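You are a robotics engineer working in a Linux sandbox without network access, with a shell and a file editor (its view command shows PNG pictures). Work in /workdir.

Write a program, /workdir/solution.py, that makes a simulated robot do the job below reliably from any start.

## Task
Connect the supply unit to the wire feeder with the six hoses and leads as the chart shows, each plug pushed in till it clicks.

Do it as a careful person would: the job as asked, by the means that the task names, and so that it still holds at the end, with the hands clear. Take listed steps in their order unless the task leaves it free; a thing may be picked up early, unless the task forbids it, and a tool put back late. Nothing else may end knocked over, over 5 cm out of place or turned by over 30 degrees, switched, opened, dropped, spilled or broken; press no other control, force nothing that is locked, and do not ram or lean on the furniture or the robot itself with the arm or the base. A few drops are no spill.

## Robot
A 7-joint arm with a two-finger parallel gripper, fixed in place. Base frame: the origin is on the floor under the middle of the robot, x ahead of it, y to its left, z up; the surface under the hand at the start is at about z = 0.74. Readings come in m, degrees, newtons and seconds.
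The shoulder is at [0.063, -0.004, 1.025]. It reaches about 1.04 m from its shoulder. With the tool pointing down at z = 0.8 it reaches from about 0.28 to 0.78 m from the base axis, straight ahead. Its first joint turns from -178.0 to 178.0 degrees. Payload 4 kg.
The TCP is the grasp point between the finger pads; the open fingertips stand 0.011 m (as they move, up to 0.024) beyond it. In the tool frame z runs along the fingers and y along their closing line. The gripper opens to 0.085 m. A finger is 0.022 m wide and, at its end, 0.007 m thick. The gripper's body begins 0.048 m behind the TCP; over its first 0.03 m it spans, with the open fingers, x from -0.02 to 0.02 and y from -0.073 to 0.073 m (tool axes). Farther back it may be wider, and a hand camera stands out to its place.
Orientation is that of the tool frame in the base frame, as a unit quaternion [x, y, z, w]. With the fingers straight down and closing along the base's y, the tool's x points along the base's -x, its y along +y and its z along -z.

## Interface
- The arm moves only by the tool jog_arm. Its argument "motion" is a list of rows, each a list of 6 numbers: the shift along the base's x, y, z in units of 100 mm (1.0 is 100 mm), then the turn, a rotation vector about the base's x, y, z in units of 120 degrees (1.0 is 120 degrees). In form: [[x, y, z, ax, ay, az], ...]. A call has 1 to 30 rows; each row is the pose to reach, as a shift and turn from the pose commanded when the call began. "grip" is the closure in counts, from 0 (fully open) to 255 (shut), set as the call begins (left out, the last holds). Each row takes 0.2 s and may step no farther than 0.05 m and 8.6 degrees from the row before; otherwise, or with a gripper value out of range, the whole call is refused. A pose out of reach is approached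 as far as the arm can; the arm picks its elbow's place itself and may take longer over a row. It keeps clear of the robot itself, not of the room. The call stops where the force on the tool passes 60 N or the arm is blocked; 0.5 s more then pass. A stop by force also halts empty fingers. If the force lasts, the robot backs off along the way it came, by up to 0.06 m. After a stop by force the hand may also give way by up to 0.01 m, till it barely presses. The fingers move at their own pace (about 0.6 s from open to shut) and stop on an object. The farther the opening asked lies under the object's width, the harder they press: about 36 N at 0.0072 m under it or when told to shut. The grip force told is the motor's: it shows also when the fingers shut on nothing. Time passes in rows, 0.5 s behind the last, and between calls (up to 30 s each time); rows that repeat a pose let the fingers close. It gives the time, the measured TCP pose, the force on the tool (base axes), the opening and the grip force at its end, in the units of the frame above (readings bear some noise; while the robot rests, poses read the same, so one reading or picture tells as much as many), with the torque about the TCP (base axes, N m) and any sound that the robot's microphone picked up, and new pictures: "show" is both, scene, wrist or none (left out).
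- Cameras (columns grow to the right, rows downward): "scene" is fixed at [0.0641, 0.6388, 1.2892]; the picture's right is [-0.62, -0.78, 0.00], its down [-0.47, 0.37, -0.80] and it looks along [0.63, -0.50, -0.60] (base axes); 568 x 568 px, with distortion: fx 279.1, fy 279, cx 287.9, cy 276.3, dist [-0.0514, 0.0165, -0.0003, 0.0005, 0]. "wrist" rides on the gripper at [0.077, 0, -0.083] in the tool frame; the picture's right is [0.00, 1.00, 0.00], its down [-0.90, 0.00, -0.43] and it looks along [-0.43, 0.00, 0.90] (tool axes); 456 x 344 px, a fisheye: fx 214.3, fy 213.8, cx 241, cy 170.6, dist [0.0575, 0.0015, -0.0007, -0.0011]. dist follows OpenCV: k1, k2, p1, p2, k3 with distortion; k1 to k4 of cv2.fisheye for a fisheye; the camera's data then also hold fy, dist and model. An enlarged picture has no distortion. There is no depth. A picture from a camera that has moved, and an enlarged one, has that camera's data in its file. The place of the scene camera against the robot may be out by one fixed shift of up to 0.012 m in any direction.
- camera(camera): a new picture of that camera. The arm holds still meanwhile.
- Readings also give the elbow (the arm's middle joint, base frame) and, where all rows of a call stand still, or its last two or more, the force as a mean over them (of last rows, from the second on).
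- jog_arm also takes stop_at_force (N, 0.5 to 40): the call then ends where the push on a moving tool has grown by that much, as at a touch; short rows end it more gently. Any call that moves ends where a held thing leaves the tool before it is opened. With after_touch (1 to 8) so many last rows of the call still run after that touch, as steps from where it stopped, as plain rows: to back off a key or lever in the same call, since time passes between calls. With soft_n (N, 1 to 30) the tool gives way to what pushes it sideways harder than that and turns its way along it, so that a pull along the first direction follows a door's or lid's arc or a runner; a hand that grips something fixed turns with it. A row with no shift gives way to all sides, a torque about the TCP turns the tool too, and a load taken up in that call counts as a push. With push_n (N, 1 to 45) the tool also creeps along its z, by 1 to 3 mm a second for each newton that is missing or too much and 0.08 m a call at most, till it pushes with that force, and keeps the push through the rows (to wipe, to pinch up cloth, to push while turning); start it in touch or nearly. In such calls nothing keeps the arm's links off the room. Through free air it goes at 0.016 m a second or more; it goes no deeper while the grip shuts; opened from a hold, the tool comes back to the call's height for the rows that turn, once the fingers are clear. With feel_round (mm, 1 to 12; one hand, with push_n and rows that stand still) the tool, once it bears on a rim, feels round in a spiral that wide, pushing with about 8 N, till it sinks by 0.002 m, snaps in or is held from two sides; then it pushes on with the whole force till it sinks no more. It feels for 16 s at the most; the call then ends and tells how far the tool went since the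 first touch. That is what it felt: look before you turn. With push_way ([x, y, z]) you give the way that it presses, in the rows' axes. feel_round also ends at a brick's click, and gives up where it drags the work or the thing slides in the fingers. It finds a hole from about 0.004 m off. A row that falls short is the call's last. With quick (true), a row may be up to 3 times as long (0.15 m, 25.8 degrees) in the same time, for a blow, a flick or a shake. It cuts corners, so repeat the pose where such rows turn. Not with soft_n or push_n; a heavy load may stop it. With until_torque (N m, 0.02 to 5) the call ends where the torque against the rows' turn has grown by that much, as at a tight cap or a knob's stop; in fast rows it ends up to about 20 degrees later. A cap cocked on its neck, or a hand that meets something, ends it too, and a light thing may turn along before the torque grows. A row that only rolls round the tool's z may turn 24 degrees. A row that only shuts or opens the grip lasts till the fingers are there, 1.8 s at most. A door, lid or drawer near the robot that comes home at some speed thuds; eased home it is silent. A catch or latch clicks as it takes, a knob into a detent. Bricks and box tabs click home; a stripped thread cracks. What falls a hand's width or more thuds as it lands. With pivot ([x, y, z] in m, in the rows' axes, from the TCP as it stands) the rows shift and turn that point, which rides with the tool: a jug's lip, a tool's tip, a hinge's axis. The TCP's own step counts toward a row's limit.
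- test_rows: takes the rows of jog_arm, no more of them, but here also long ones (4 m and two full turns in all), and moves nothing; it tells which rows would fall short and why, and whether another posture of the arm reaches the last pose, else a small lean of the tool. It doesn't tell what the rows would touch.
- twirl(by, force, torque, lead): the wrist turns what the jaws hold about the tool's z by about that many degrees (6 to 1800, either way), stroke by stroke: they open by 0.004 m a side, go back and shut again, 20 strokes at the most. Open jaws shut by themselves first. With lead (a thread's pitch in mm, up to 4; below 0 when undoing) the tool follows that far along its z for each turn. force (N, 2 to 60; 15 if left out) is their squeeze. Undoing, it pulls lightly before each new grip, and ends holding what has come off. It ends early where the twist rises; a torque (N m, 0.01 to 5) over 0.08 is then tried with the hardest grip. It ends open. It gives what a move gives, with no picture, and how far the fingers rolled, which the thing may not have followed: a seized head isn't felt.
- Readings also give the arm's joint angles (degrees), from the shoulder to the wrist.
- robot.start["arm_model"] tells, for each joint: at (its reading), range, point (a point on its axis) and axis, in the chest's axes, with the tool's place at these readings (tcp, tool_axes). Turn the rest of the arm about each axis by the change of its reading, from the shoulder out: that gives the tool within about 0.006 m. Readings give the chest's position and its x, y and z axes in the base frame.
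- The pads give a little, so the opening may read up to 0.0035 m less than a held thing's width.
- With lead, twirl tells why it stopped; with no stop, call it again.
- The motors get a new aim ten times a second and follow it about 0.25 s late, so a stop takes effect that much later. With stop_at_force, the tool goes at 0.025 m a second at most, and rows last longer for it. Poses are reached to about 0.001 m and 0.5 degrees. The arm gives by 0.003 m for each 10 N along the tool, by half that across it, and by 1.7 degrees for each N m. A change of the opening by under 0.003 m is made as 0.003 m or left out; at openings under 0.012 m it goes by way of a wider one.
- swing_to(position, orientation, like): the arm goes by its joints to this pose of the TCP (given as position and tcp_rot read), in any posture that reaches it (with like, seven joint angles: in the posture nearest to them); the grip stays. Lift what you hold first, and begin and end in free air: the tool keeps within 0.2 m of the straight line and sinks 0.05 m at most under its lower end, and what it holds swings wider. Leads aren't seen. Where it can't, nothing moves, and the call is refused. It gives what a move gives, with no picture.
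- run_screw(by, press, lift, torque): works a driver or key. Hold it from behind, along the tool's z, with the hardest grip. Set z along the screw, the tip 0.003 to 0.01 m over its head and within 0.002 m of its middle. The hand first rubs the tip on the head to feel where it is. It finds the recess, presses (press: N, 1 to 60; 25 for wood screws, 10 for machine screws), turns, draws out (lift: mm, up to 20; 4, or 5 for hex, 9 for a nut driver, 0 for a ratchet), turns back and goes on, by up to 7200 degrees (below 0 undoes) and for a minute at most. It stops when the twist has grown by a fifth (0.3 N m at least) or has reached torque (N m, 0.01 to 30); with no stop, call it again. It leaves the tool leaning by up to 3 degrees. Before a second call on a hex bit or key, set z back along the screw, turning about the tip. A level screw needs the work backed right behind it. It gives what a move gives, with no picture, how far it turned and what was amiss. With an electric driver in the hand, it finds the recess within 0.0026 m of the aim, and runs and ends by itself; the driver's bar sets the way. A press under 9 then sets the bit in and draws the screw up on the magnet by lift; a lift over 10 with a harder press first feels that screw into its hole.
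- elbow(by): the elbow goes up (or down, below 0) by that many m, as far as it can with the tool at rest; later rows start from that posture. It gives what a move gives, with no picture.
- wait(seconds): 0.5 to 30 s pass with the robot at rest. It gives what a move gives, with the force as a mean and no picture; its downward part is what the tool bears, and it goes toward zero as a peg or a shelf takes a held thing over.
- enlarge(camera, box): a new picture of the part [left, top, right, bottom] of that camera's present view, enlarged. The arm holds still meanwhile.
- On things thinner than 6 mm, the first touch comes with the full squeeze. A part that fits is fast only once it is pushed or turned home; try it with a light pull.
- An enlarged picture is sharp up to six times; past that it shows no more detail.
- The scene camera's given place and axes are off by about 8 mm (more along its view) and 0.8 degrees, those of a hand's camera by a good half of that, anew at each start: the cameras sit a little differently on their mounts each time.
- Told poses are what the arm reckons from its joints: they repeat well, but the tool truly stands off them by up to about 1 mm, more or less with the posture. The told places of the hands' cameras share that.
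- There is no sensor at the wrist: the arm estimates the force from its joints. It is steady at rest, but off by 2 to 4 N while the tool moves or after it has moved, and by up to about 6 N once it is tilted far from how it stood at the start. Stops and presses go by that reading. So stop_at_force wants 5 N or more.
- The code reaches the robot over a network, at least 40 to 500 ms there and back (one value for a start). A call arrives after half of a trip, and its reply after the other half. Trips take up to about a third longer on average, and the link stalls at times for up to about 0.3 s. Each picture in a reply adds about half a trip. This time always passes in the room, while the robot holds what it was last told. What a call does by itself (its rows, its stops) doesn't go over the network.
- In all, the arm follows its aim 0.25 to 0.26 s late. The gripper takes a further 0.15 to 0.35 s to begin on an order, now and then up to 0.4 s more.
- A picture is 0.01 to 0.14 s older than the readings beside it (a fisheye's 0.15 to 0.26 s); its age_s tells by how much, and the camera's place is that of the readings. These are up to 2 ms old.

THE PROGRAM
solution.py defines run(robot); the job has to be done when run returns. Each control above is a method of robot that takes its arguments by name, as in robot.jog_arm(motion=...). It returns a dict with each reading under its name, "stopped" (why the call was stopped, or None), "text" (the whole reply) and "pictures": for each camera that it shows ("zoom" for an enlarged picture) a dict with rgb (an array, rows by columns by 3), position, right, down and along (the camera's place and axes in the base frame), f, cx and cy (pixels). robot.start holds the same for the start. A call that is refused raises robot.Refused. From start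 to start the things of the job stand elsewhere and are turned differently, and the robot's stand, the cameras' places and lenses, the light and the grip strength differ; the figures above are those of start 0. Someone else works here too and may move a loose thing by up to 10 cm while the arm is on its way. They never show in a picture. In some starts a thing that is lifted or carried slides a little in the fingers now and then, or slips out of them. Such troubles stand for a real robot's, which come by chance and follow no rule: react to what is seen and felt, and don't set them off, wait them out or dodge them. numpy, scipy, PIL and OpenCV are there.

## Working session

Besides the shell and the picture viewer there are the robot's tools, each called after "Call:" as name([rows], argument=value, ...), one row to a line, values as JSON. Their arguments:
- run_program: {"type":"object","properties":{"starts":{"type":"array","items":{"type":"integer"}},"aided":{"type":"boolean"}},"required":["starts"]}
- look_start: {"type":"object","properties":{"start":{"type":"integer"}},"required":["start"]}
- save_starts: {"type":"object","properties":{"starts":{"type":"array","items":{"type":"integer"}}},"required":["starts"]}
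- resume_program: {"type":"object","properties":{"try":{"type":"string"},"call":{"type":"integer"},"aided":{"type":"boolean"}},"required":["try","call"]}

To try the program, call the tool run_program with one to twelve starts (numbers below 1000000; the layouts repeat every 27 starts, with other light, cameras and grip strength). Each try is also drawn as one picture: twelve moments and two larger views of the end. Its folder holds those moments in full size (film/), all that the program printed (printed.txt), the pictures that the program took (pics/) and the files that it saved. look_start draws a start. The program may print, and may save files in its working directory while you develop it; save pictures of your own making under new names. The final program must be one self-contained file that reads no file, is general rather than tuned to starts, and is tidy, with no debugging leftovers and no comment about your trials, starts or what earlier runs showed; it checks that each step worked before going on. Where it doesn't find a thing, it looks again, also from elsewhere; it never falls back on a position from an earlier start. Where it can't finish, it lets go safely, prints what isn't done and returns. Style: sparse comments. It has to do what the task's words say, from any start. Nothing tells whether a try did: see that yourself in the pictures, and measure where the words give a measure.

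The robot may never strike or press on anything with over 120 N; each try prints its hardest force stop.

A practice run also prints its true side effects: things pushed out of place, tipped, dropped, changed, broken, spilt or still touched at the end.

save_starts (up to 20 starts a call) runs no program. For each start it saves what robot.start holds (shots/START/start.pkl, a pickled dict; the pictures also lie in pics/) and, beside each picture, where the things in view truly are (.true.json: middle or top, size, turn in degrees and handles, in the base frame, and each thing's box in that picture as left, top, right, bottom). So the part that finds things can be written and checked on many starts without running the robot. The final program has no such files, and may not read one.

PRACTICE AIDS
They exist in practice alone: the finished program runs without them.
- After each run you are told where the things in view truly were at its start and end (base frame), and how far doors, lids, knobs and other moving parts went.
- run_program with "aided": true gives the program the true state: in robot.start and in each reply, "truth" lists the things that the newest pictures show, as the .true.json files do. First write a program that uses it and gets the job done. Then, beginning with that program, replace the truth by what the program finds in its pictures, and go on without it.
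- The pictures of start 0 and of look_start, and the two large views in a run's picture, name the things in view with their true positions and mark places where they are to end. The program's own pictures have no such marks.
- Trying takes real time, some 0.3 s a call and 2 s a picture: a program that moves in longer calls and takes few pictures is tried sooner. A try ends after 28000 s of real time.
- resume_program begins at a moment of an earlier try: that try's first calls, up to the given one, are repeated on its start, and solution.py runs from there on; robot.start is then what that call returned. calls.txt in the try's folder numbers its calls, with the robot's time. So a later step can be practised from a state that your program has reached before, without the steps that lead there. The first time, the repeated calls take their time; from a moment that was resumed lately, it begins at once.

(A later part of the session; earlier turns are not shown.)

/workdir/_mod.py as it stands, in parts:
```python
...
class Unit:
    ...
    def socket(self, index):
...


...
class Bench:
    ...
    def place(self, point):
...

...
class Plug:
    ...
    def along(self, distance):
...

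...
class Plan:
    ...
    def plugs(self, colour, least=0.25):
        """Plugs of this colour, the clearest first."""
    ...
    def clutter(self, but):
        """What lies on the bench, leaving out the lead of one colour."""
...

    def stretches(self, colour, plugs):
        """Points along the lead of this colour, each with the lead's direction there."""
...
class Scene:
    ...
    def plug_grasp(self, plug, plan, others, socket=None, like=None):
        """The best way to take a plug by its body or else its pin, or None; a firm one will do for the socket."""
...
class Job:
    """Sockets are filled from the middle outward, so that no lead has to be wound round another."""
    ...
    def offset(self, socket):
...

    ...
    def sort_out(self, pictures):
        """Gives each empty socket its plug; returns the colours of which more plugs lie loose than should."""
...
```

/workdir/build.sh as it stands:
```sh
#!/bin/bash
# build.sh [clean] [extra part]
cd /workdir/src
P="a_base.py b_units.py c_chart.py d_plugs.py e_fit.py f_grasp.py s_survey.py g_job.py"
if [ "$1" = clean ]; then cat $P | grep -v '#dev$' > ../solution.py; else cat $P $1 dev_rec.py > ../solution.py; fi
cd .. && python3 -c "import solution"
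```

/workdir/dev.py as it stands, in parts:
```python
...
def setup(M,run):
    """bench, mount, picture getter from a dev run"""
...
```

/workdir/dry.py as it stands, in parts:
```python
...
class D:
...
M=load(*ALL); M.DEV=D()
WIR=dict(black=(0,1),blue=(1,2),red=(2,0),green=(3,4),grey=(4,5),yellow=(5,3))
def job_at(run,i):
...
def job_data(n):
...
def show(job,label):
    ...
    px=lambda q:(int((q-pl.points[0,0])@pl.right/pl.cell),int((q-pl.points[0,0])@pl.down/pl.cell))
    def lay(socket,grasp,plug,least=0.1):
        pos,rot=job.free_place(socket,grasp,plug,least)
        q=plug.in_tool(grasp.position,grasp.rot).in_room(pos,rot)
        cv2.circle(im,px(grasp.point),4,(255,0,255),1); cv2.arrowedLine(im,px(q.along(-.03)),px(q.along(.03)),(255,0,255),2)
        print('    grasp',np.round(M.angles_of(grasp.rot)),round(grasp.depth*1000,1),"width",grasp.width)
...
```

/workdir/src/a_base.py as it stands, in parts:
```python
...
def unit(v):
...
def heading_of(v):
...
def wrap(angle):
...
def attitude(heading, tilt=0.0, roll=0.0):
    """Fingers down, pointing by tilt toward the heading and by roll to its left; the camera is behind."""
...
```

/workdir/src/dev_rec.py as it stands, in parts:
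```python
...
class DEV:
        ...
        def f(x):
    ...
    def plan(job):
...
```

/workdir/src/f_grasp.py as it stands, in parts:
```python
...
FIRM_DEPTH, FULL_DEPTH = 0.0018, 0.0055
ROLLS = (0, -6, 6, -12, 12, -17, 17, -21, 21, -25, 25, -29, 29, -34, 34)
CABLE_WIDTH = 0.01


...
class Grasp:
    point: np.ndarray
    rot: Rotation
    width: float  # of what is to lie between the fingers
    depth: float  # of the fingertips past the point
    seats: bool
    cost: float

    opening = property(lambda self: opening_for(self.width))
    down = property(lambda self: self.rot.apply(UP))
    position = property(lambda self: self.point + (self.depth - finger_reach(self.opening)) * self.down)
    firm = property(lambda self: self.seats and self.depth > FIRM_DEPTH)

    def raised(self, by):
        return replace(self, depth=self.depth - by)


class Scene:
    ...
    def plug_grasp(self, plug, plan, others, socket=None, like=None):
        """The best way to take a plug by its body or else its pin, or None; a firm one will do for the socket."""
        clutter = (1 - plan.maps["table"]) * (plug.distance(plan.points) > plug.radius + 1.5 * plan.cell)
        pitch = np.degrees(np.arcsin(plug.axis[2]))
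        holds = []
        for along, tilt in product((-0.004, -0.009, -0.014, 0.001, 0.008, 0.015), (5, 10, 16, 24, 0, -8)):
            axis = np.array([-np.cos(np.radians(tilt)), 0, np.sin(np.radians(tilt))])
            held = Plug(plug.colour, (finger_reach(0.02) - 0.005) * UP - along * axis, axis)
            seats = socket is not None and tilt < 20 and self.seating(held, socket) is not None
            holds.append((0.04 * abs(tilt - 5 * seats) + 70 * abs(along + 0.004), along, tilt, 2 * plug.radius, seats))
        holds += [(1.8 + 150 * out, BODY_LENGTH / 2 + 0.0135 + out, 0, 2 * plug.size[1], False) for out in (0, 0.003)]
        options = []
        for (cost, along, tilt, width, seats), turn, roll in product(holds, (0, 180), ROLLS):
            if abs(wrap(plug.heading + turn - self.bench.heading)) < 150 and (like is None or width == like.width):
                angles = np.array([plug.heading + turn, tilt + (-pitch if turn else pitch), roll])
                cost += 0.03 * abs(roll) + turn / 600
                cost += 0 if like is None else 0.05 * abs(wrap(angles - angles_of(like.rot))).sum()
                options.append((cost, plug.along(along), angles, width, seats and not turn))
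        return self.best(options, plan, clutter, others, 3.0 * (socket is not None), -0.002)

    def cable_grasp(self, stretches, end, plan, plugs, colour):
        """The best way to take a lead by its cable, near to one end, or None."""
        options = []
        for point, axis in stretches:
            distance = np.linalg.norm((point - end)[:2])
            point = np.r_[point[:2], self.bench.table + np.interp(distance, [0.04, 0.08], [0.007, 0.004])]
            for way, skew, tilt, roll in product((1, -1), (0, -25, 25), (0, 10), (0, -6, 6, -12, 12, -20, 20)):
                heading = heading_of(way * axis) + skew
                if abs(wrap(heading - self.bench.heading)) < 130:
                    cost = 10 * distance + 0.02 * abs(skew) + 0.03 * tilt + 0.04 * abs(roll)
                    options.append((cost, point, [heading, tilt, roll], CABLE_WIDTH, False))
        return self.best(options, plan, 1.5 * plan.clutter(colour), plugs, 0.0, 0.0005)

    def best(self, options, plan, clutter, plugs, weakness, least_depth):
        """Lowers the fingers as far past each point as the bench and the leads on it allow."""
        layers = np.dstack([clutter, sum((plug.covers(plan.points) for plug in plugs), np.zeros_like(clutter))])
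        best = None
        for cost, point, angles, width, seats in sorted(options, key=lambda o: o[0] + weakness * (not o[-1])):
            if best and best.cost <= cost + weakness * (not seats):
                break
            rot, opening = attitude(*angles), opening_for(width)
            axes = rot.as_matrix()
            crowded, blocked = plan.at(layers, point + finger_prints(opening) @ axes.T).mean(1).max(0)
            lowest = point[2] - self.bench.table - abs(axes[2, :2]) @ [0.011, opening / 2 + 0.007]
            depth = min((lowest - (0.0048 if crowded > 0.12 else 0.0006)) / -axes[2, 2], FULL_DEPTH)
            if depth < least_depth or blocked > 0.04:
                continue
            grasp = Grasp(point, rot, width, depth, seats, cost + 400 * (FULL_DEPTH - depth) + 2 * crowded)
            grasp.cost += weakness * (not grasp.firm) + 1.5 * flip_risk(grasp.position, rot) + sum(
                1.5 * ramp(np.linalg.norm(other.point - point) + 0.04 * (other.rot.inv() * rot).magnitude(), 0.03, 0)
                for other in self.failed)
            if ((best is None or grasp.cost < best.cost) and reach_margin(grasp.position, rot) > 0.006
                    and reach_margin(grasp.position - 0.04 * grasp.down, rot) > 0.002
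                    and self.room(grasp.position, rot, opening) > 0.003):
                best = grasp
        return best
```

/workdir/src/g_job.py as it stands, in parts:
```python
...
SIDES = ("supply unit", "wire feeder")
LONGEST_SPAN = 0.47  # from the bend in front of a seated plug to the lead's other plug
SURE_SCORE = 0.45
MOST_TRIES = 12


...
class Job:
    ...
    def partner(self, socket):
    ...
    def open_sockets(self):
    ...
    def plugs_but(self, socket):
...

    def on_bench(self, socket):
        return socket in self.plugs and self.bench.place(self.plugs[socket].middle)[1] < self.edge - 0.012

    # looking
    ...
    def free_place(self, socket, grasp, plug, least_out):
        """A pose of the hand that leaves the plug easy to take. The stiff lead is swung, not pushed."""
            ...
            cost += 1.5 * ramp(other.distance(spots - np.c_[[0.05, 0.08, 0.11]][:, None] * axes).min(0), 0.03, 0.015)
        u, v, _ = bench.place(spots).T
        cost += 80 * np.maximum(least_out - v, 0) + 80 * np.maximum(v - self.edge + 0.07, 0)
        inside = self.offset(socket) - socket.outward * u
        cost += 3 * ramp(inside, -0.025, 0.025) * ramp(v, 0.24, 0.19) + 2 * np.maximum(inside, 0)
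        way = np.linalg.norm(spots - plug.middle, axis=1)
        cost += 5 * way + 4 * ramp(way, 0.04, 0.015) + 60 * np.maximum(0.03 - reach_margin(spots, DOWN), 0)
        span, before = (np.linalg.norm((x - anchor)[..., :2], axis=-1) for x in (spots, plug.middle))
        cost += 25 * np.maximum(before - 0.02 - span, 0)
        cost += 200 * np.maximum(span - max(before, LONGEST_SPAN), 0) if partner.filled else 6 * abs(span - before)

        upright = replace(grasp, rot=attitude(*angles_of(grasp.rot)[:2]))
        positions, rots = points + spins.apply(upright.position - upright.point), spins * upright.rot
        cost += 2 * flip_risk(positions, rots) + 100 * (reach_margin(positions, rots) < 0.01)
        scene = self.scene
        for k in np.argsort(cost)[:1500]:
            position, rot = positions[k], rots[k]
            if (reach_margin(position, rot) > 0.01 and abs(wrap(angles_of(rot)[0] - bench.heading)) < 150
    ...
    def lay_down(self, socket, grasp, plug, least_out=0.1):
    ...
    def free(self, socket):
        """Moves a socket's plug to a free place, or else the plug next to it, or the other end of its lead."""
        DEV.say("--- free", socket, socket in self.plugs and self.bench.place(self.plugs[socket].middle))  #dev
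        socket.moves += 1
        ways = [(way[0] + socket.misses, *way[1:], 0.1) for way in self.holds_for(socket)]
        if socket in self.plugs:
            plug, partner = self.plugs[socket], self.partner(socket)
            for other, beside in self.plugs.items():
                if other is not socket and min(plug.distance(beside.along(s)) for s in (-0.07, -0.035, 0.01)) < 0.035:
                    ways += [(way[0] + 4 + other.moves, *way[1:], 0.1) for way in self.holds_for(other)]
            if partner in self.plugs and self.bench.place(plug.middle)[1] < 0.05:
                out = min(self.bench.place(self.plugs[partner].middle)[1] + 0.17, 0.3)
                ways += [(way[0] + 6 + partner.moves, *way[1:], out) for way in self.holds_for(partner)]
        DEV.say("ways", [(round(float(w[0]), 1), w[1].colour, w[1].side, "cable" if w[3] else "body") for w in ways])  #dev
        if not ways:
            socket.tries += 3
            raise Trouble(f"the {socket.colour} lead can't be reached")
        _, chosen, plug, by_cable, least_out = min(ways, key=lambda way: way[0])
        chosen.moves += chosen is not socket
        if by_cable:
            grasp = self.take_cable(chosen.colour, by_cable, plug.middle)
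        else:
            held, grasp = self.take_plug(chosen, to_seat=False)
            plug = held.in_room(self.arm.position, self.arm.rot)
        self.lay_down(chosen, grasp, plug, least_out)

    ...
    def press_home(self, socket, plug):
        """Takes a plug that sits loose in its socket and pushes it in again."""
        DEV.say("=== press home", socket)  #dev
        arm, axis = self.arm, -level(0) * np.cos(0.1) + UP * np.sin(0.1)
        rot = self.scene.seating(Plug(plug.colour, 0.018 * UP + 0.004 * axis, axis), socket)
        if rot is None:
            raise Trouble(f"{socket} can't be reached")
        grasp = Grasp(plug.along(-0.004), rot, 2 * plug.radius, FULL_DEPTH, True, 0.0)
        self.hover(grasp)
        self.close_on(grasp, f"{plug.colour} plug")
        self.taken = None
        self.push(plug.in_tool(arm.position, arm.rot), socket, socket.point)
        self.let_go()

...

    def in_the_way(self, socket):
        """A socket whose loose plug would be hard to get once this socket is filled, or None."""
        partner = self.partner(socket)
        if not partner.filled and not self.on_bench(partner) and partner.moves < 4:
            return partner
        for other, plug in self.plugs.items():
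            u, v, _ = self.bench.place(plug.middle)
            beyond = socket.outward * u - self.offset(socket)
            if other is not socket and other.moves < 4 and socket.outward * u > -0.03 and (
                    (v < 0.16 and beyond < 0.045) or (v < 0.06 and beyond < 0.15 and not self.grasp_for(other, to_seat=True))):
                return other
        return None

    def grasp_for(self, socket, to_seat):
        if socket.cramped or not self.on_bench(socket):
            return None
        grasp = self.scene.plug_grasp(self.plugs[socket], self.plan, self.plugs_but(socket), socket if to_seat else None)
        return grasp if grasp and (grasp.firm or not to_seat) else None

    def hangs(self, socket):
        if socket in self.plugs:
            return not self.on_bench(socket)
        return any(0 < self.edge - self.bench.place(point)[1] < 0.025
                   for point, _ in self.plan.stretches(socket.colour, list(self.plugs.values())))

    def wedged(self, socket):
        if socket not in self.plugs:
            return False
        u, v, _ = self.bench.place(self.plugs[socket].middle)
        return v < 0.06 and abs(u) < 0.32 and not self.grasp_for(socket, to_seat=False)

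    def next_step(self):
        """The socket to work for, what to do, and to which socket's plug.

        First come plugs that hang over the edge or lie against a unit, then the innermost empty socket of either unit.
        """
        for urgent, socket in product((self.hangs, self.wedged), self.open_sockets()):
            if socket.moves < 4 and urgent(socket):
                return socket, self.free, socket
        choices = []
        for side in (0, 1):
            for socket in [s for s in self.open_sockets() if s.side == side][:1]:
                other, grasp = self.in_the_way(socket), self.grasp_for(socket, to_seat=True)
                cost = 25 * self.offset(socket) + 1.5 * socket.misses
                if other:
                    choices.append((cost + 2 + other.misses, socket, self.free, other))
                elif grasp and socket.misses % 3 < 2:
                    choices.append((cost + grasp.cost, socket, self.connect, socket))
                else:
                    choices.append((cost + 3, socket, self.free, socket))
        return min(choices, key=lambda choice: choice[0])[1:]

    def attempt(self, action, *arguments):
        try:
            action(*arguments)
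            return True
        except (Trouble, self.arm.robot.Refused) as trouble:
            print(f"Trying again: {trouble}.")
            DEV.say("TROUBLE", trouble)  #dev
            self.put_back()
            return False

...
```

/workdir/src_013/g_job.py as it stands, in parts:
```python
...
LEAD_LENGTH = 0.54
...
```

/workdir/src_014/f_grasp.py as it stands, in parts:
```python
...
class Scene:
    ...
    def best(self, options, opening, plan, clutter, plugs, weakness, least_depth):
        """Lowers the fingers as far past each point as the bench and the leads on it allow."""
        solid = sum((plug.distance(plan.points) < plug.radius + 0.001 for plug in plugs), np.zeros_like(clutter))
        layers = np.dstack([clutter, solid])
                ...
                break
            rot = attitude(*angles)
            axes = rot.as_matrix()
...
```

```bash
cd /workdir && python3 - <<'E'
import cv2
from mont import mont
r='runs/019_start43/'
ims=[cv2.imread(r+f) for f in ('d131_top.jpg','d138_cable.jpg')]
ims=[cv2.resize(i,(560,560)) for i in ims]
import numpy as np
top=np.hstack(ims)
pl=[cv2.imread(r+f)[20:370,90:810] for f in ('d029_plan.jpg','d129_plan.jpg')]
pl=[cv2.resize(p,(1120,544)) for p in pl]
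cv2.imwrite('v/a.png',np.vstack([top]+pl))
E
```

```text
(no output)
```

View /workdir/v/a.png

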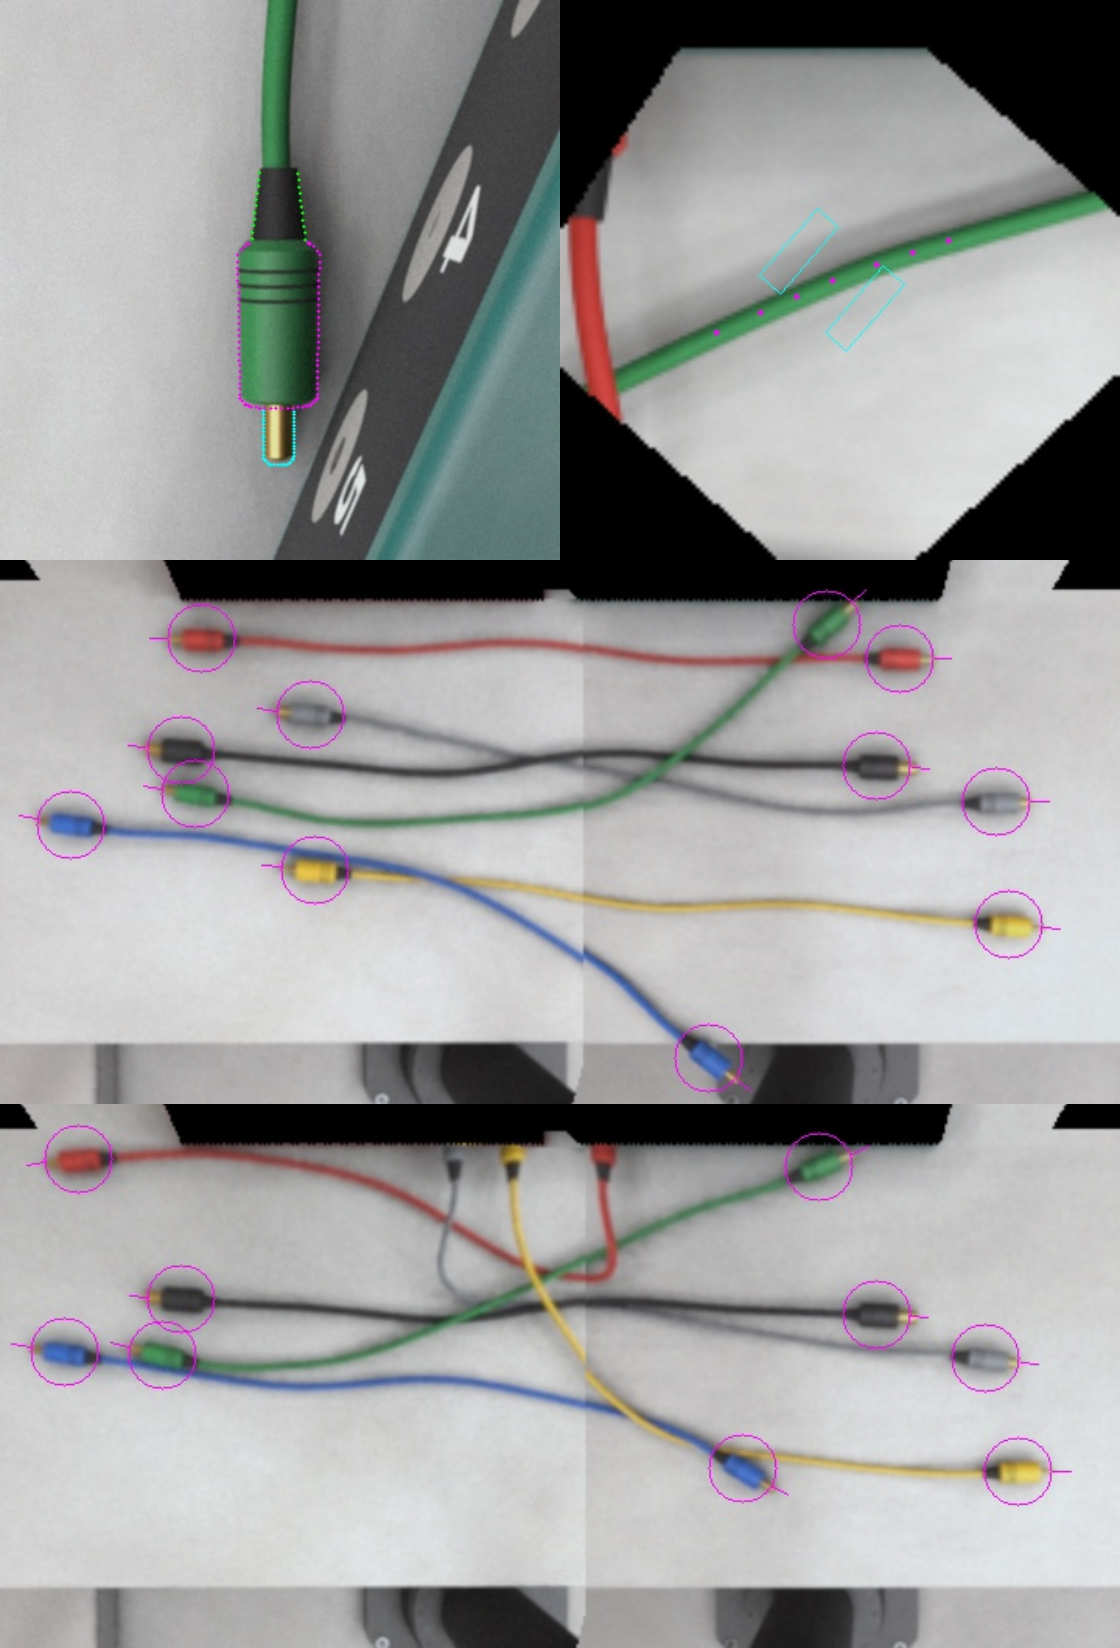

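```bash
cd /workdir && for r in 019_start32 019_start46; do echo == $r; grep -B14 -A10 "sits badly" runs/$r/log.txt | cut -c1-200; done
```

```text
== 019_start32
244   push 9.099 [-0.0373 -7.3 0.0062]
245   push 12.4 [-0.145 -7.7 -0.0348]
246   push 15.3 [0.0222 -8.5 0.0968]
247   ! jog_arm None ['heard: snap']
247   push 14.1 [0.0889 -12.4 -0.235]
255 === connect the green plug in socket 4 of the supply unit
257 top green 0.9277 [0.301 0.187 0.0087] 90.14 3.52
258 hover [0.58 0.0765 0.16]
259 near green 0.9403 [0.301 0.187 0.0088] 90.18 1.327
259 grasp [90.2 6.3 0] 2.002 True width 0.018 0.002677 [0.295 0.187 0.029]
261 down [0 0.0005 -0.0017] [-0.6 -1 5.6]
262 shut 0.0176 [1.1 -0.2 6.3]
264 hand green 1.139 [0.149 0.0967 0.05] 0.1038 7.718
264   in hand [-0.0032 0.0012 0.0216] [-0.999 0.0003 -0.053] tip moved [0.443 1.2 -5.2]
265 TROUBLE the green plug sits badly in the fingers
272 seat green 0.1381 [0.147 -0.006 0.0442] 1.152 0.1785
272 inspect the green plug in socket 4 of the supply unit score 0.1381 out -22.97
276 === connect the green plug in socket 4 of the supply unit
278 top green 0.9524 [0.302 0.188 0.0087] 75.27 1.615
279 hover [-0.195 -0.697 -0.445]
280 near green 0.9339 [0.301 0.187 0.0091] 75.08 1.343
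280 grasp [75.1 6.3 0] 2.544 True width 0.018 0.003026 [0.295 0.189 0.029]
282 down [-0.0006 0.0002 -0.0012] [-0.4 -0.2 3]
283 shut 0.0176 [0.5 -0.2 3.6]
285 hand green 1.134 [0.149 0.0951 0.0484] 0.2283 0.6658
== 019_start46
369   push 6.1 [-0.313 -9.1 0.371]
370   push 9.501 [-0.227 -10 0.397]
371   push 12.2 [-0.387 -10.4 0.353]
372   ! jog_arm None ['heard: snap']
372   push 10.5 [-0.193 -15.2 0.298]
380 === connect the green plug in socket 5 of the wire feeder
382 top green 1.013 [-0.313 0.176 0.0087] -75.74 0.7305
383 hover [0.611 0.138 -0.18]
384 near green 0.9733 [-0.313 0.176 0.0081] -75.66 0.4762
384 grasp [-75.6 5.5 0] 0.01667 True width 0.018 0.0055 [-0.307 0.177 0.0262]
386 down [-0.0008 -0.0004 0.0006] [-1.1 -0.3 2.2]
387 shut 0.018 [-1 -0.2 2.5]
389 hand green 1.13 [-0.238 0.096 0.0419] -0.8386 22.66
389   in hand [-0.0027 0.0007 0.0245] [-0.951 -0.0071 -0.309] tip moved [1.9 0.455 -5.4]
390 TROUBLE the green plug sits badly in the fingers
392   ! jog_arm stopped in row 17: the force on the tool changed by as much as was asked; the commanded pose now lies on the row's line, as far along as the tool got []
397 seat green 0.1596 [-0.241 -0.0067 0.0443] -0.2311 -1.253
397 inspect the green plug in socket 5 of the wire feeder score 0.1596 out -23.7
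401 === connect the black plug in socket 1 of the supply unit
403 top black 1.057 [0.322 0.108 0.0107] 64.69 0.7605
404 hover [-0.0352 0.0516 0.523]
405 near black 1.079 [0.322 0.108 0.01] 64.7 0.6378
405 grasp [64.8 5.6 0] 0.006426 True width 0.022 0.0055 [0.317 0.111 0.0279]
407 down [0 -0.0005 0.0008] [-0.8 0.3 3.9]
408 shut 0.0216 [-0.9 0.3 4]
```

```bash
cd /workdir && cp -r src src_019 && python3 - <<'E'
import re
p='src/f_grasp.py'; s=open(p).read()
old=s[s.index("    def cable_grasp("):s.index("    def best(")]
new='''    def cable_grasp(self, stretches, end, plan, plugs, colour):
        """The best way to take a lead by its cable, near to one end, or None."""
        options = []
        for point, axis in stretches:
            distance = np.linalg.norm((point - end)[:2])
            point = np.r_[point[:2], self.bench.table + np.interp(distance, [0.04, 0.08], [0.007, 0.004])]
            for way, (extra, skew, width), tilt, roll in product((1, -1), CABLE_HOLDS, (0, 10), ROLLS[:5] + ROLLS[7::4] + ROLLS[8::4]):
                heading = heading_of(way * axis) + skew
                if abs(wrap(heading - self.bench.heading)) < 130:
                    cost = 10 * distance + extra + 0.03 * tilt + 0.04 * abs(roll)
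                    options.append((cost, point, [heading, tilt, roll], width, False))
        return self.best(options, plan, 1.5 * plan.clutter(colour), plugs, 0.0, 0.0005)

'''
new=new.replace("            for way, (extra, skew, width), tilt, roll in product((1, -1), CABLE_HOLDS, (0, 10), ROLLS[:5] + ROLLS[7::4] + ROLLS[8::4]):\n",
"            for way, (extra, skew, width), tilt, roll in product((1, -1), CABLE_HOLDS, (0, 10), CABLE_ROLLS):\n")
s=s.replace(old,new)
s=s.replace("CABLE_WIDTH = 0.01\n","CABLE_ROLLS = (0, -6, 6, -12, 12, -20, 20, -28, 28)\nCABLE_HOLDS = ((0.0, 0, 0.014), (0.6, 0, 0.009), (0.7, -25, 0.018), (0.7, 25, 0.018))  # cost, skew, width to clear\n")
open(p,'w').write(s)

p='src/g_job.py'; s=open(p).read()
s=s.replace("MOST_TRIES = 12\n","MOST_TRIES, MOST_MOVES = 16, 8\n")
s=s.replace("partner.moves < 4","partner.moves < MOST_MOVES").replace("other.moves < 4","other.moves < MOST_MOVES").replace("socket.moves < 4","socket.moves < MOST_MOVES")
open(p,'w').write(s)
E
grep -n "least_out\|MOST_MOVES" src/g_job.py
```

```text
8:MOST_TRIES, MOST_MOVES = 16, 8
259:    def free_place(self, socket, grasp, plug, least_out):
280:        cost += 80 * np.maximum(least_out - v, 0) + 80 * np.maximum(v - self.edge + 0.07, 0)
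301:    def lay_down(self, socket, grasp, plug, least_out=0.1):
303:        position, rot = self.free_place(socket, grasp, plug, least_out)
357:        _, chosen, plug, by_cable, least_out = min(ways, key=lambda way: way[0])
364:        self.lay_down(chosen, grasp, plug, least_out)
466:        if not partner.filled and not self.on_bench(partner) and partner.moves < MOST_MOVES:
471:            if other is not socket and other.moves < MOST_MOVES and socket.outward * u > -0.03 and (
500:            if socket.moves < MOST_MOVES and urgent(socket):
```

```bash
cd /workdir && grep -h -A4 "width 0.01 " runs/01[49]_*/log.txt | grep "shut" | awk '{print $3}' | sort -n | uniq -c | tr '\n' ';'; python3 - <<'E'
p='src/f_grasp.py'; s=open(p).read()
def rep(a,b):
    global s
    assert s.count(a)==1,(a,s.count(a)); s=s.replace(a,b)
rep('''CABLE_HOLDS = ((0.0, 0, 0.014), (0.6, 0, 0.009), (0.7, -25, 0.018), (0.7, 25, 0.018))  # cost, skew, width to clear


def opening_for(width):
    return max(width + (0.007 if width > 0.015 else 0.005), 0.0125)
''','''CABLE_HOLDS = ((0.0, 0, 0.02), (0.6, 0, 0.014), (0.7, -25, 0.025), (0.7, 25, 0.025))  # cost, skew, opening
CABLE_WIDTH = 0.0085


def opening_for(width):
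    return max(width + (0.007 if width > 0.015 else 0.005), 0.0125)
''')
rep('''    width: float  # of what is to lie between the fingers
    depth: float  # of the fingertips past the point
    seats: bool
    cost: float

    opening = property(lambda self: opening_for(self.width))
''','''    width: float  # of what is to lie between the fingers
    opening: float
    depth: float  # of the fingertips past the point
    seats: bool
    cost: float

''')
rep("options.append((cost, plug.along(along), angles, width, seats and not turn))","options.append((cost, plug.along(along), angles, width, opening_for(width), seats and not turn))")
rep("(extra, skew, width), tilt","(extra, skew, opening), tilt")
rep("[heading, tilt, roll], width, False))","[heading, tilt, roll], CABLE_WIDTH, opening, False))")
rep("for cost, point, angles, width, seats in sorted(options, key=lambda o: o[0] + weakness * (not o[-1])):","options.sort(key=lambda option: option[0] + weakness * (not option[-1]))\n        for cost, point, angles, width, opening, seats in options:")
rep("rot, opening = attitude(*angles), opening_for(width)","rot = attitude(*angles)")
rep("Grasp(point, rot, width, depth, seats,","Grasp(point, rot, width, opening, depth, seats,")
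open(p,'w').write(s)

p='src/g_job.py'; s=open(p).read()
rep("Grasp(plug.along(-0.004), rot, 2 * plug.radius, FULL_DEPTH, True, 0.0)","Grasp(plug.along(-0.004), rot, 2 * plug.radius, opening_for(2 * plug.radius), FULL_DEPTH, True, 0.0)")
rep('''    def free_place(self, socket, grasp, plug, least_out):
        """A pose of the hand that leaves the plug easy to take. The stiff lead is swung, not pushed."""
''','''    def free_place(self, socket, grasp, plug, tow):
        """A pose of the hand that leaves the plug easy to take. The stiff lead is swung, not pushed; towed,
        it draws its other plug away from the units."""
''')
rep('''        cost += 80 * np.maximum(least_out - v, 0)''','''        least_out = min(bench.place(plug.middle)[1] + 0.17, 0.3) if tow else 0.1
        cost += 80 * np.maximum(least_out - v, 0)''')
rep('''        cost += 25 * np.maximum(before - 0.02 - span, 0)
''','''        before = max(before, LEAD_LENGTH) + 0.08 if tow else before
        cost += 25 * np.maximum(before - 0.02 - span, 0)
''')
rep("def lay_down(self, socket, grasp, plug, least_out=0.1):","def lay_down(self, socket, grasp, plug, tow=False):")
rep("self.free_place(socket, grasp, plug, least_out)","self.free_place(socket, grasp, plug, tow)")
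rep("ways = [(way[0] + socket.misses, *way[1:], 0.1) for","ways = [(way[0] + socket.misses, *way[1:], False) for")
rep("ways += [(way[0] + 4 + other.moves, *way[1:], 0.1) for","ways += [(way[0] + 4 + other.moves, *way[1:], False) for")
rep('''                out = min(self.bench.place(self.plugs[partner].middle)[1] + 0.17, 0.3)
                ways += [(way[0] + 6 + partner.moves, *way[1:], out) for''','''                ways += [(way[0] + 6 + partner.moves, *way[1:], True) for''')
rep("_, chosen, plug, by_cable, least_out = min","_, chosen, plug, by_cable, tow = min")
rep("self.lay_down(chosen, grasp, plug, least_out)","self.lay_down(chosen, grasp, plug, tow)")
rep("LONGEST_SPAN = 0.47","LEAD_LENGTH = 0.58\nLONGEST_SPAN = 0.47")
rep("return v < 0.06 and abs(u) < 0.32 and not self.grasp_for(socket, to_seat=False)","return v < 0.06 and abs(u) < 0.32 and not self.grasp_for(socket, to_seat=True)")
open(p,'w').write(s)
p='dry.py'; s=open(p).read()
rep("def lay(socket,grasp,plug,least=0.1):","def lay(socket,grasp,plug,least=False):")
open(p,'w').write(s)
E
./build.sh && cat > wedged.py <<'E'
from dry import *
for a in sys.argv[1:]:
    job=job_at(a.split(':')[0],int(a.split(':')[1])) if ':' in a else job_data(int(a))
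    print(a,[(s.colour,s.side,np.round(job.bench.place(p.middle)[:2],3).tolist(),'W' if job.wedged(s) else '-') for s,p in job.plugs.items() if job.bench.place(p.middle)[1]<0.075])
E
python3 wedged.py 1 2 21 5 7 13 15 16 19 20 23 24 25 26 019_start{6,8,9,10,12,14,17}:29
```

```text
      1 0;      1 0.004;      2 0.0044;      3 0.0051;      2 0.0052;      1 0.0055;1 [('red', 0, [0.319, 0.042], '-'), ('red', 1, [-0.275, 0.028], 'W')]
2 [('red', 0, [0.341, 0.054], '-'), ('red', 1, [-0.254, 0.03], 'W')]
21 [('red', 0, [0.259, 0.055], '-'), ('red', 1, [-0.335, 0.051], '-')]
5 [('red', 0, [0.332, 0.028], '-'), ('red', 1, [-0.262, 0.06], '-'), ('grey', 0, [0.226, 0.013], 'W'), ('grey', 1, [-0.368, 0.031], '-')]
7 [('blue', 1, [-0.134, 0.048], '-'), ('red', 0, [0.208, 0.067], '-'), ('grey', 0, [0.313, 0.024], 'W')]
13 [('black', 1, [-0.41, 0.054], '-'), ('red', 0, [0.291, 0.031], 'W'), ('red', 1, [-0.305, 0.036], 'W')]
15 [('red', 0, [0.263, 0.045], '-'), ('red', 1, [-0.334, 0.036], '-')]
16 [('red', 0, [0.305, 0.035], 'W'), ('red', 1, [-0.291, 0.051], '-'), ('green', 1, [-0.23, 0.02], 'W')]
19 [('black', 1, [-0.418, 0.017], '-'), ('red', 0, [0.347, 0.038], '-'), ('red', 1, [-0.249, 0.06], '-'), ('grey', 0, [0.221, 0.016], 'W'), ('grey', 1, [-0.372, 0.03], '-')]
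20 [('red', 0, [0.314, 0.03], 'W'), ('red', 1, [-0.282, 0.05], '-'), ('grey', 0, [0.284, 0.052], 'W')]
23 [('grey', 0, [0.33, 0.062], '-')]
24 [('black', 0, [0.388, 0.042], '-'), ('red', 0, [0.18, 0.047], '-')]
25 [('red', 0, [0.299, 0.043], '-'), ('red', 1, [-0.295, 0.032], 'W'), ('grey', 0, [0.191, 0.031], 'W')]
26 [('red', 0, [0.271, 0.035], 'W'), ('red', 1, [-0.325, 0.036], '-')]
019_start6:29 [('red', 0, [0.285, 0.056], 'W'), ('green', 0, [0.383, 0.066], '-')]
019_start8:29 [('black', 1, [-0.376, 0.067], '-'), ('red', 1, [-0.243, 0.062], '-')]
019_start9:29 [('red', 1, [-0.395, 0.007], '-')]
019_start10:29 [('red', 1, [-0.265, 0.055], '-')]
019_start12:29 [('grey', 1, [-0.396, 0.052], '-')]
019_start14:29 [('red', 1, [-0.285, 0.034], 'W'), ('grey', 1, [-0.31, 0.072], '-')]
019_start17:29 [('red', 1, [-0.269, 0.049], '-')]
```

```bash
cd /workdir && sed -i 's/^CABLE_WIDTH = 0.0085/CABLE_WIDTH = 0.0075/; s/^CABLE_ROLLS = .*/CABLE_ROLLS = (0, -6, 6, -12, 12, -20, 20)/' src/f_grasp.py && cat dev.py && nproc && cat > pushstat.py <<'E'
from dry import *
import glob
from multiprocessing import Pool
def one(run):
    out=[]
    b,pic,log=setup(M,run)
    L=open(f'runs/{run}/log.txt').read().splitlines()
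    plans=sorted(int(f.split('/d')[-1].split('_')[0]) for f in glob.glob(f'runs/{run}/d*_plan.jpg'))
    prev=None
    for i in plans:
        job=M.Job(None,b,WIR); cur=None
        for l in L:
            if int(l.split()[0])>i: break
            if '=== connect' in l: cur=l.split('connect ')[1].strip()
            if 'snap' in l and cur:
                for s in job.sockets:
                    if str(s)==cur: s.filled=True
        zs=[k for k in range(max(i-12,1),i+1) if log[k-1][0]=='enlarge'][-2:]
        try: job.sort_out([pic(k) for k in zs])
        except Exception as e: continue
        now={(s.colour,s.side):b.place(p.middle)[:2] for s,p in job.plugs.items()}
        filled={(s.colour,s.side):s for s in job.sockets if s.filled}
        if prev:
            for k in set(filled)-set(prev[1]):
                o=(k[0],1-k[1])
                if o in now and o in prev[0] and k in prev[0]:
                    out.append((run,i,k,round(job.offset(filled[k]),3),prev[0][k].round(3),prev[0][o].round(3),now[o].round(3)))
        prev=(now,filled)
    return out
if __name__=='__main__':
    runs=[r.split('/')[-1] for r in sorted(glob.glob('runs/019_*'))]
    with Pool(4) as p: res=sum(p.map(one,runs),[])
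    for r in sorted(res,key=lambda r:r[-1][1])[:40]: print(*r)
E
time python3 pushstat.py
```

```text
import pickle, gzip, glob, sys, importlib, numpy as np, cv2, json
from mont import mont
np.set_printoptions(precision=4,suppress=True,linewidth=170)
def load(*parts):
    ns={}
    src=''.join(open(f'/workdir/src/{p}.py').read() for p in parts)
    open('/workdir/_mod.py','w').write(src)
    sys.modules.pop('_mod',None); import _mod; return _mod
def rec(d): return pickle.load(gzip.open(f'/workdir/runs/{d}/rec.pkz'))
class Replay:
    class Refused(Exception): pass
    def __init__(s,d): s.start,s.log=rec(d); s.i=0
    def __getattr__(s,name):
        def g(**kw):
            n,k,o=s.log[s.i]
            if name=='swing_to' and n!=name: raise s.Refused()
            assert n==name,(s.i,n,name); s.i+=1; return o
        return g
def bgr(a): return np.clip(a,0,255).astype(np.uint8)[...,::-1].copy()
DATA=sorted(glob.glob('/workdir/runs/*/data.pkl'))
def data(M,f):
    d=pickle.load(open(f,'rb')); d['bench']=M.Bench([M.Unit(*u) for u in d['units']]); d['n']=int(f.split('start')[1].split('/')[0]); return d
def truth(n):
    return [t for t in json.load(open(f'/workdir/shots/{n%27}/pics/000_scene.true.json'))['things']]
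PARTS=('a_base','b_units','c_chart','d_plugs','e_fit')
def draw(M,plug,p,scale=1,gain=200):
    im=cv2.resize(bgr(p.tones*gain),None,fx=scale,fy=scale,interpolation=cv2.INTER_CUBIC)
    pts,n,parts=M.outline(plug,p)
    px=p.project(plug.middle+pts@M.frame_of(plug.axis))
    for q,k,m in zip(px,parts,n):
        c=tuple(int(round(x)) for x in (q+.5)*scale-.5)
        cv2.circle(im,c,1,[(255,255,0),(255,0,255),(0,255,0)][k],-1)
    return im
import re
ALL=PARTS+('f_grasp','s_survey','g_job')
def setup(M,run):
    """bench, mount, picture getter from a dev run"""
    st,log=rec(run); txt=open(f'/workdir/runs/{run}/log.txt').read()
    l=[x for x in txt.splitlines() if 'calibrated' in x][0]
    mount=np.array([float(x) for x in l.split('[')[1].split(']')[0].split()])
    units=eval(l[l.index('[Unit'):],dict(Unit=M.Unit,array=np.array,np=np))
    def pic(i):
        o=log[i-1][2]; j=i-1
        while 'grip_width' not in log[j][2] or log[j][0] in('enlarge','camera'): j-=1
        r=log[j][2]
        return M.Picture(list(o['pictures'].values())[0],mount,(np.array(r['position']),M.Rotation.from_quat(r['tcp_rot']),r['grip_width']))
    return M.Bench(units),pic,log
2
019_start40 151 ('red', 1) 0.055 [-0.294  0.108] [0.293 0.028] [ 0.373 -0.009]
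019_start9 56 ('red', 1) 0.055 [-0.395  0.008] [0.201 0.026] [ 0.346 -0.007]
019_start12 115 ('red', 1) 0.055 [-0.184  0.25 ] [0.325 0.024] [0.397 0.   ]
019_start52 118 ('grey', 0) 0.101 [0.132 0.168] [-0.422  0.01 ] [-0.381  0.007]
019_start43 241 ('green', 0) 0.147 [0.341 0.3  ] [-0.188  0.024] [-0.251  0.008]
019_start14 159 ('red', 1) 0.055 [-0.281  0.102] [0.309 0.044] [0.388 0.012]
019_start43 129 ('red', 1) 0.055 [-0.291  0.051] [0.307 0.035] [0.412 0.014]
019_start6 85 ('red', 1) 0.055 [-0.309  0.049] [0.285 0.056] [0.382 0.02 ]
019_start17 114 ('red', 1) 0.055 [-0.269  0.05 ] [0.327 0.046] [0.392 0.021]
019_start8 158 ('red', 1) 0.055 [-0.236  0.153] [0.346 0.04 ] [0.393 0.021]
019_start10 158 ('red', 1) 0.055 [-0.258  0.11 ] [0.333 0.057] [0.416 0.026]
019_start32 101 ('red', 1) 0.055 [-0.261  0.059] [0.333 0.029] [0.367 0.026]
019_start46 146 ('black', 1) 0.101 [-0.407  0.162] [0.166 0.052] [0.263 0.031]
019_start46 115 ('red', 1) 0.055 [-0.249  0.061] [0.345 0.039] [0.391 0.044]
019_start12 85 ('grey', 0) 0.101 [0.197 0.079] [-0.396  0.052] [-0.398  0.055]
019_start14 85 ('grey', 0) 0.101 [0.286 0.096] [-0.308  0.072] [-0.354  0.067]
019_start52 193 ('red', 1) 0.055 [-0.308  0.115] [0.283 0.104] [0.395 0.077]
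019_start10 84 ('grey', 0) 0.101 [0.276 0.091] [-0.32   0.091] [-0.363  0.089]
019_start40 180 ('black', 1) 0.101 [-0.41   0.053] [0.181 0.13 ] [0.32  0.089]
019_start17 85 ('grey', 0) 0.101 [0.312 0.132] [-0.283  0.101] [-0.352  0.093]
019_start10 205 ('black', 1) 0.101 [-0.31   0.252] [0.266 0.137] [0.372 0.109]
019_start12 145 ('black', 1) 0.101 [-0.385  0.114] [0.208 0.146] [0.363 0.115]
019_start17 153 ('black', 1) 0.101 [-0.411  0.146] [0.186 0.148] [0.358 0.116]
019_start9 113 ('grey', 0) 0.101 [0.299 0.096] [-0.296  0.114] [-0.334  0.118]
019_start43 211 ('black', 1) 0.101 [-0.272  0.147] [0.324 0.134] [0.385 0.127]
019_start14 189 ('black', 1) 0.101 [-0.286  0.144] [0.31  0.142] [0.374 0.128]
019_start46 192 ('yellow', 0) 0.055 [0.381 0.125] [-0.215  0.122] [-0.291  0.128]
019_start6 114 ('black', 1) 0.101 [-0.287  0.13 ] [0.306 0.139] [0.382 0.135]
019_start9 143 ('black', 1) 0.101 [-0.383  0.226] [0.198 0.152] [0.253 0.137]
019_start8 84 ('grey', 0) 0.101 [0.332 0.103] [-0.262  0.12 ] [-0.31  0.14]
019_start52 224 ('black', 1) 0.101 [-0.393  0.082] [0.201 0.129] [0.344 0.148]
019_start8 222 ('black', 1) 0.101 [-0.375  0.065] [0.214 0.161] [0.336 0.15 ]
019_start6 145 ('grey', 0) 0.101 [0.203 0.127] [-0.387  0.148] [-0.394  0.154]
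019_start10 113 ('green', 0) 0.147 [0.355 0.169] [-0.242  0.167] [-0.304  0.157]
019_start12 203 ('green', 0) 0.147 [0.371 0.175] [-0.223  0.179] [-0.288  0.167]
019_start6 176 ('green', 0) 0.147 [0.385 0.066] [-0.197  0.173] [-0.313  0.171]
019_start46 265 ('green', 0) 0.147 [0.318 0.189] [-0.277  0.182] [-0.312  0.177]
019_start40 107 ('grey', 0) 0.101 [0.227 0.25 ] [-0.365  0.178] [-0.363  0.178]
019_start17 182 ('green', 0) 0.147 [0.289 0.172] [-0.304  0.178] [-0.313  0.181]
019_start43 100 ('grey', 0) 0.101 [0.214 0.099] [-0.374  0.174] [-0.365  0.185]
real	1m24.900s
user	2m37.279s
sys	0m5.822s
```

```bash
cd /workdir && python3 - <<'E'
p='src/g_job.py'; s=open(p).read()
def rep(a,b):
    global s
    assert s.count(a)==1,(a,s.count(a)); s=s.replace(a,b)
rep('''    def on_bench(self, socket):
        return socket in self.plugs and self.bench.place(self.plugs[socket].middle)[1] < self.edge - 0.012
''','''    def place_of(self, socket):
        """How far to the left, and how far out from the panels, its loose plug lies."""
        return self.bench.place(self.plugs[socket].middle)[:2]

    def on_bench(self, socket):
        return socket in self.plugs and self.place_of(socket)[1] < self.edge - 0.012

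    def by_panel(self, socket):
        return socket in self.plugs and self.place_of(socket)[1] < 0.06 and abs(self.place_of(socket)[0]) < 0.32
''')
a=s.index("    def in_the_way(self"); b=s.index("    def attempt(self")
s=s[:a]+'''    def in_the_way(self, socket):
        """A socket whose loose plug would be hard to get once this socket is filled, or None."""
        partner = self.partner(socket)
        if not partner.filled and partner.moves < MOST_MOVES and (self.by_panel(partner) or not self.on_bench(partner)):
            return partner
        for other in self.plugs:
            u, v = self.place_of(other)
            beyond = socket.outward * u - self.offset(socket)
            if other is not socket and other.moves < MOST_MOVES and socket.outward * u > -0.03 and (
                    (v < 0.16 and beyond < 0.045) or (v < 0.06 and beyond < 0.15 and not self.grasp_for(other))):
                return other
        return None

    def grasp_for(self, socket, to_seat=True):
        if socket.cramped or not self.on_bench(socket):
            return None
        plug = self.plugs[socket]
        grasp = self.scene.plug_grasp(plug, self.plan, self.plugs_but(socket), socket if to_seat else None)
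        return grasp if grasp and (grasp.firm or not to_seat) else None

    def hangs(self, socket):
        if socket in self.plugs:
            return not self.on_bench(socket)
        return any(0 < self.edge - self.bench.place(point)[1] < 0.025
                   for point, _ in self.plan.stretches(socket.colour, list(self.plugs.values())))

    def next_step(self):
        """The socket to work for, what to do, and to which socket's plug.

        First come plugs that hang over the edge or lie against a unit, then the innermost empty socket of either unit.
        """
        movable = [s for s in self.open_sockets() if s.moves < MOST_MOVES]
        urgent = [s for s in movable if self.hangs(s)] or sorted(
            (s for s in movable if self.by_panel(s) and not self.grasp_for(s)),
            key=lambda s: (s.misses, self.place_of(s)[1]))
        if urgent:
            return urgent[0], self.free, urgent[0]
        choices = []
        for side in (0, 1):
            for socket in [s for s in self.open_sockets() if s.side == side][:1]:
                other, grasp = self.in_the_way(socket), self.grasp_for(socket)
                cost = 25 * self.offset(socket) + 1.5 * socket.misses
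                if other:
                    choices.append((cost + 2 + other.misses, socket, self.free, other))
                elif grasp and socket.misses % 3 < 2:
                    choices.append((cost + grasp.cost, socket, self.connect, socket))
                else:
                    choices.append((cost + 3, socket, self.free, socket))
        return min(choices, key=lambda choice: choice[0])[1:]

'''+s[b:]
rep("if partner in self.plugs and self.bench.place(plug.middle)[1] < 0.05:","if partner in self.plugs and self.by_panel(socket):")
open(p,'w').write(s)
E
./build.sh && time python3 dry.py 16 5 19 25 20 13 019_start43:129 019_start43:150 019_start43:166
```

```text
16 free the blue plug in socket 3 of the wire feeder 0.0s
    --- free the blue plug in socket 3 of the wire feeder [-0.127  0.393  0.009]
    ways [(6.1, 'blue', 1, 'cable')]
    free place [-0.152  0.3    0.009] 14.291 0.5894147 tail 0.279
    grasp [72. -0.  0.] 3.4 width 0.0075
    0.2s
5 free the grey plug in socket 5 of the supply unit 0.3s
    --- free the grey plug in socket 5 of the supply unit [0.226 0.013 0.009]
    ways [(6.6, 'red', 0, 'body'), (6.0, 'grey', 1, 'body')]
    free place [-0.416  0.204  0.009] 2.754 1.2993851 tail 0.004
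    grasp [-90.  -0.   0.] 5.5 width 0.018
    1.6s
19 free the grey plug in socket 5 of the supply unit 0.3s
    --- free the grey plug in socket 5 of the supply unit [0.221 0.016 0.009]
    ways [(6.0, 'grey', 1, 'body'), (11.5, 'grey', 1, 'cable')]
    free place [-0.44   0.216  0.009] -23.21 1.0952039 tail 0.004
    grasp [-90.  -0.   0.] 5.5 width 0.018
    1.1s
25 free the grey plug in socket 5 of the supply unit 0.6s
    --- free the grey plug in socket 5 of the supply unit [0.191 0.031 0.009]
    ways [(6.4, 'grey', 0, 'body'), (5.6, 'red', 0, 'body'), (9.9, 'red', 0, 'cable')]
    free place [0.292 0.108 0.009] 9.474 0.3400534 tail 0.004
    grasp [ 90.   0. -17.] 2.8 width 0.018
    1.4s
20 free the red plug in socket 3 of the supply unit 0.4s
    --- free the red plug in socket 3 of the supply unit [0.314 0.03  0.009]
    ways [(3.5, 'red', 0, 'body'), (7.5, 'grey', 0, 'body'), (8.0, 'grey', 0, 'cable'), (7.6, 'red', 1, 'body'), (11.9, 'red', 1, 'cable')]
    free place [0.316 0.12  0.009] 12.897 0.5397708 tail 0.03
    grasp [ 87.  -0. -25.] 3.1 width 0.0071
    1.6s
13 free the green plug in socket 5 of the wire feeder 0.1s
    --- free the green plug in socket 5 of the wire feeder False
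    ways []
    the green lead can't be reached
    0.2s
019_start43:129 free the green plug in socket 5 of the wire feeder 0.2s
    --- free the green plug in socket 5 of the wire feeder [-0.223  0.02   0.009]
    ways [(4.6, 'green', 1, 'body'), (6.4, 'green', 1, 'cable'), (7.5, 'green', 0, 'body'), (11.2, 'green', 0, 'cable')]
    free place [-0.272  0.204  0.009] -27.123 1.136447 tail 0.014
    grasp [-69.   0.  29.] -1.2 width 0.018
    1.0s
019_start43:150 free the green plug in socket 5 of the wire feeder 0.2s
    --- free the green plug in socket 5 of the wire feeder [-0.221  0.015  0.009]
    ways [(6.5, 'green', 1, 'cable'), (7.5, 'green', 0, 'body'), (11.0, 'green', 0, 'cable')]
    free place [-0.272  0.204  0.009] -27.907 1.1577443 tail 0.14
    grasp [89.  0. -6.] 1.4 width 0.0075
    0.9s
019_start43:166 free the green plug in socket 5 of the wire feeder 0.2s
    --- free the green plug in socket 5 of the wire feeder [-0.22   0.014  0.009]
    ways [(6.5, 'green', 1, 'cable'), (6.0, 'green', 0, 'body'), (8.9, 'green', 0, 'cable')]
    free place [0.376 0.312 0.009] -3.827 0.43365756 tail 0.004
    grasp [123.  -0.   0.] 5.5 width 0.018
    0.9s
real	0m17.434s
user	0m17.368s
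sys	0m0.280s
```

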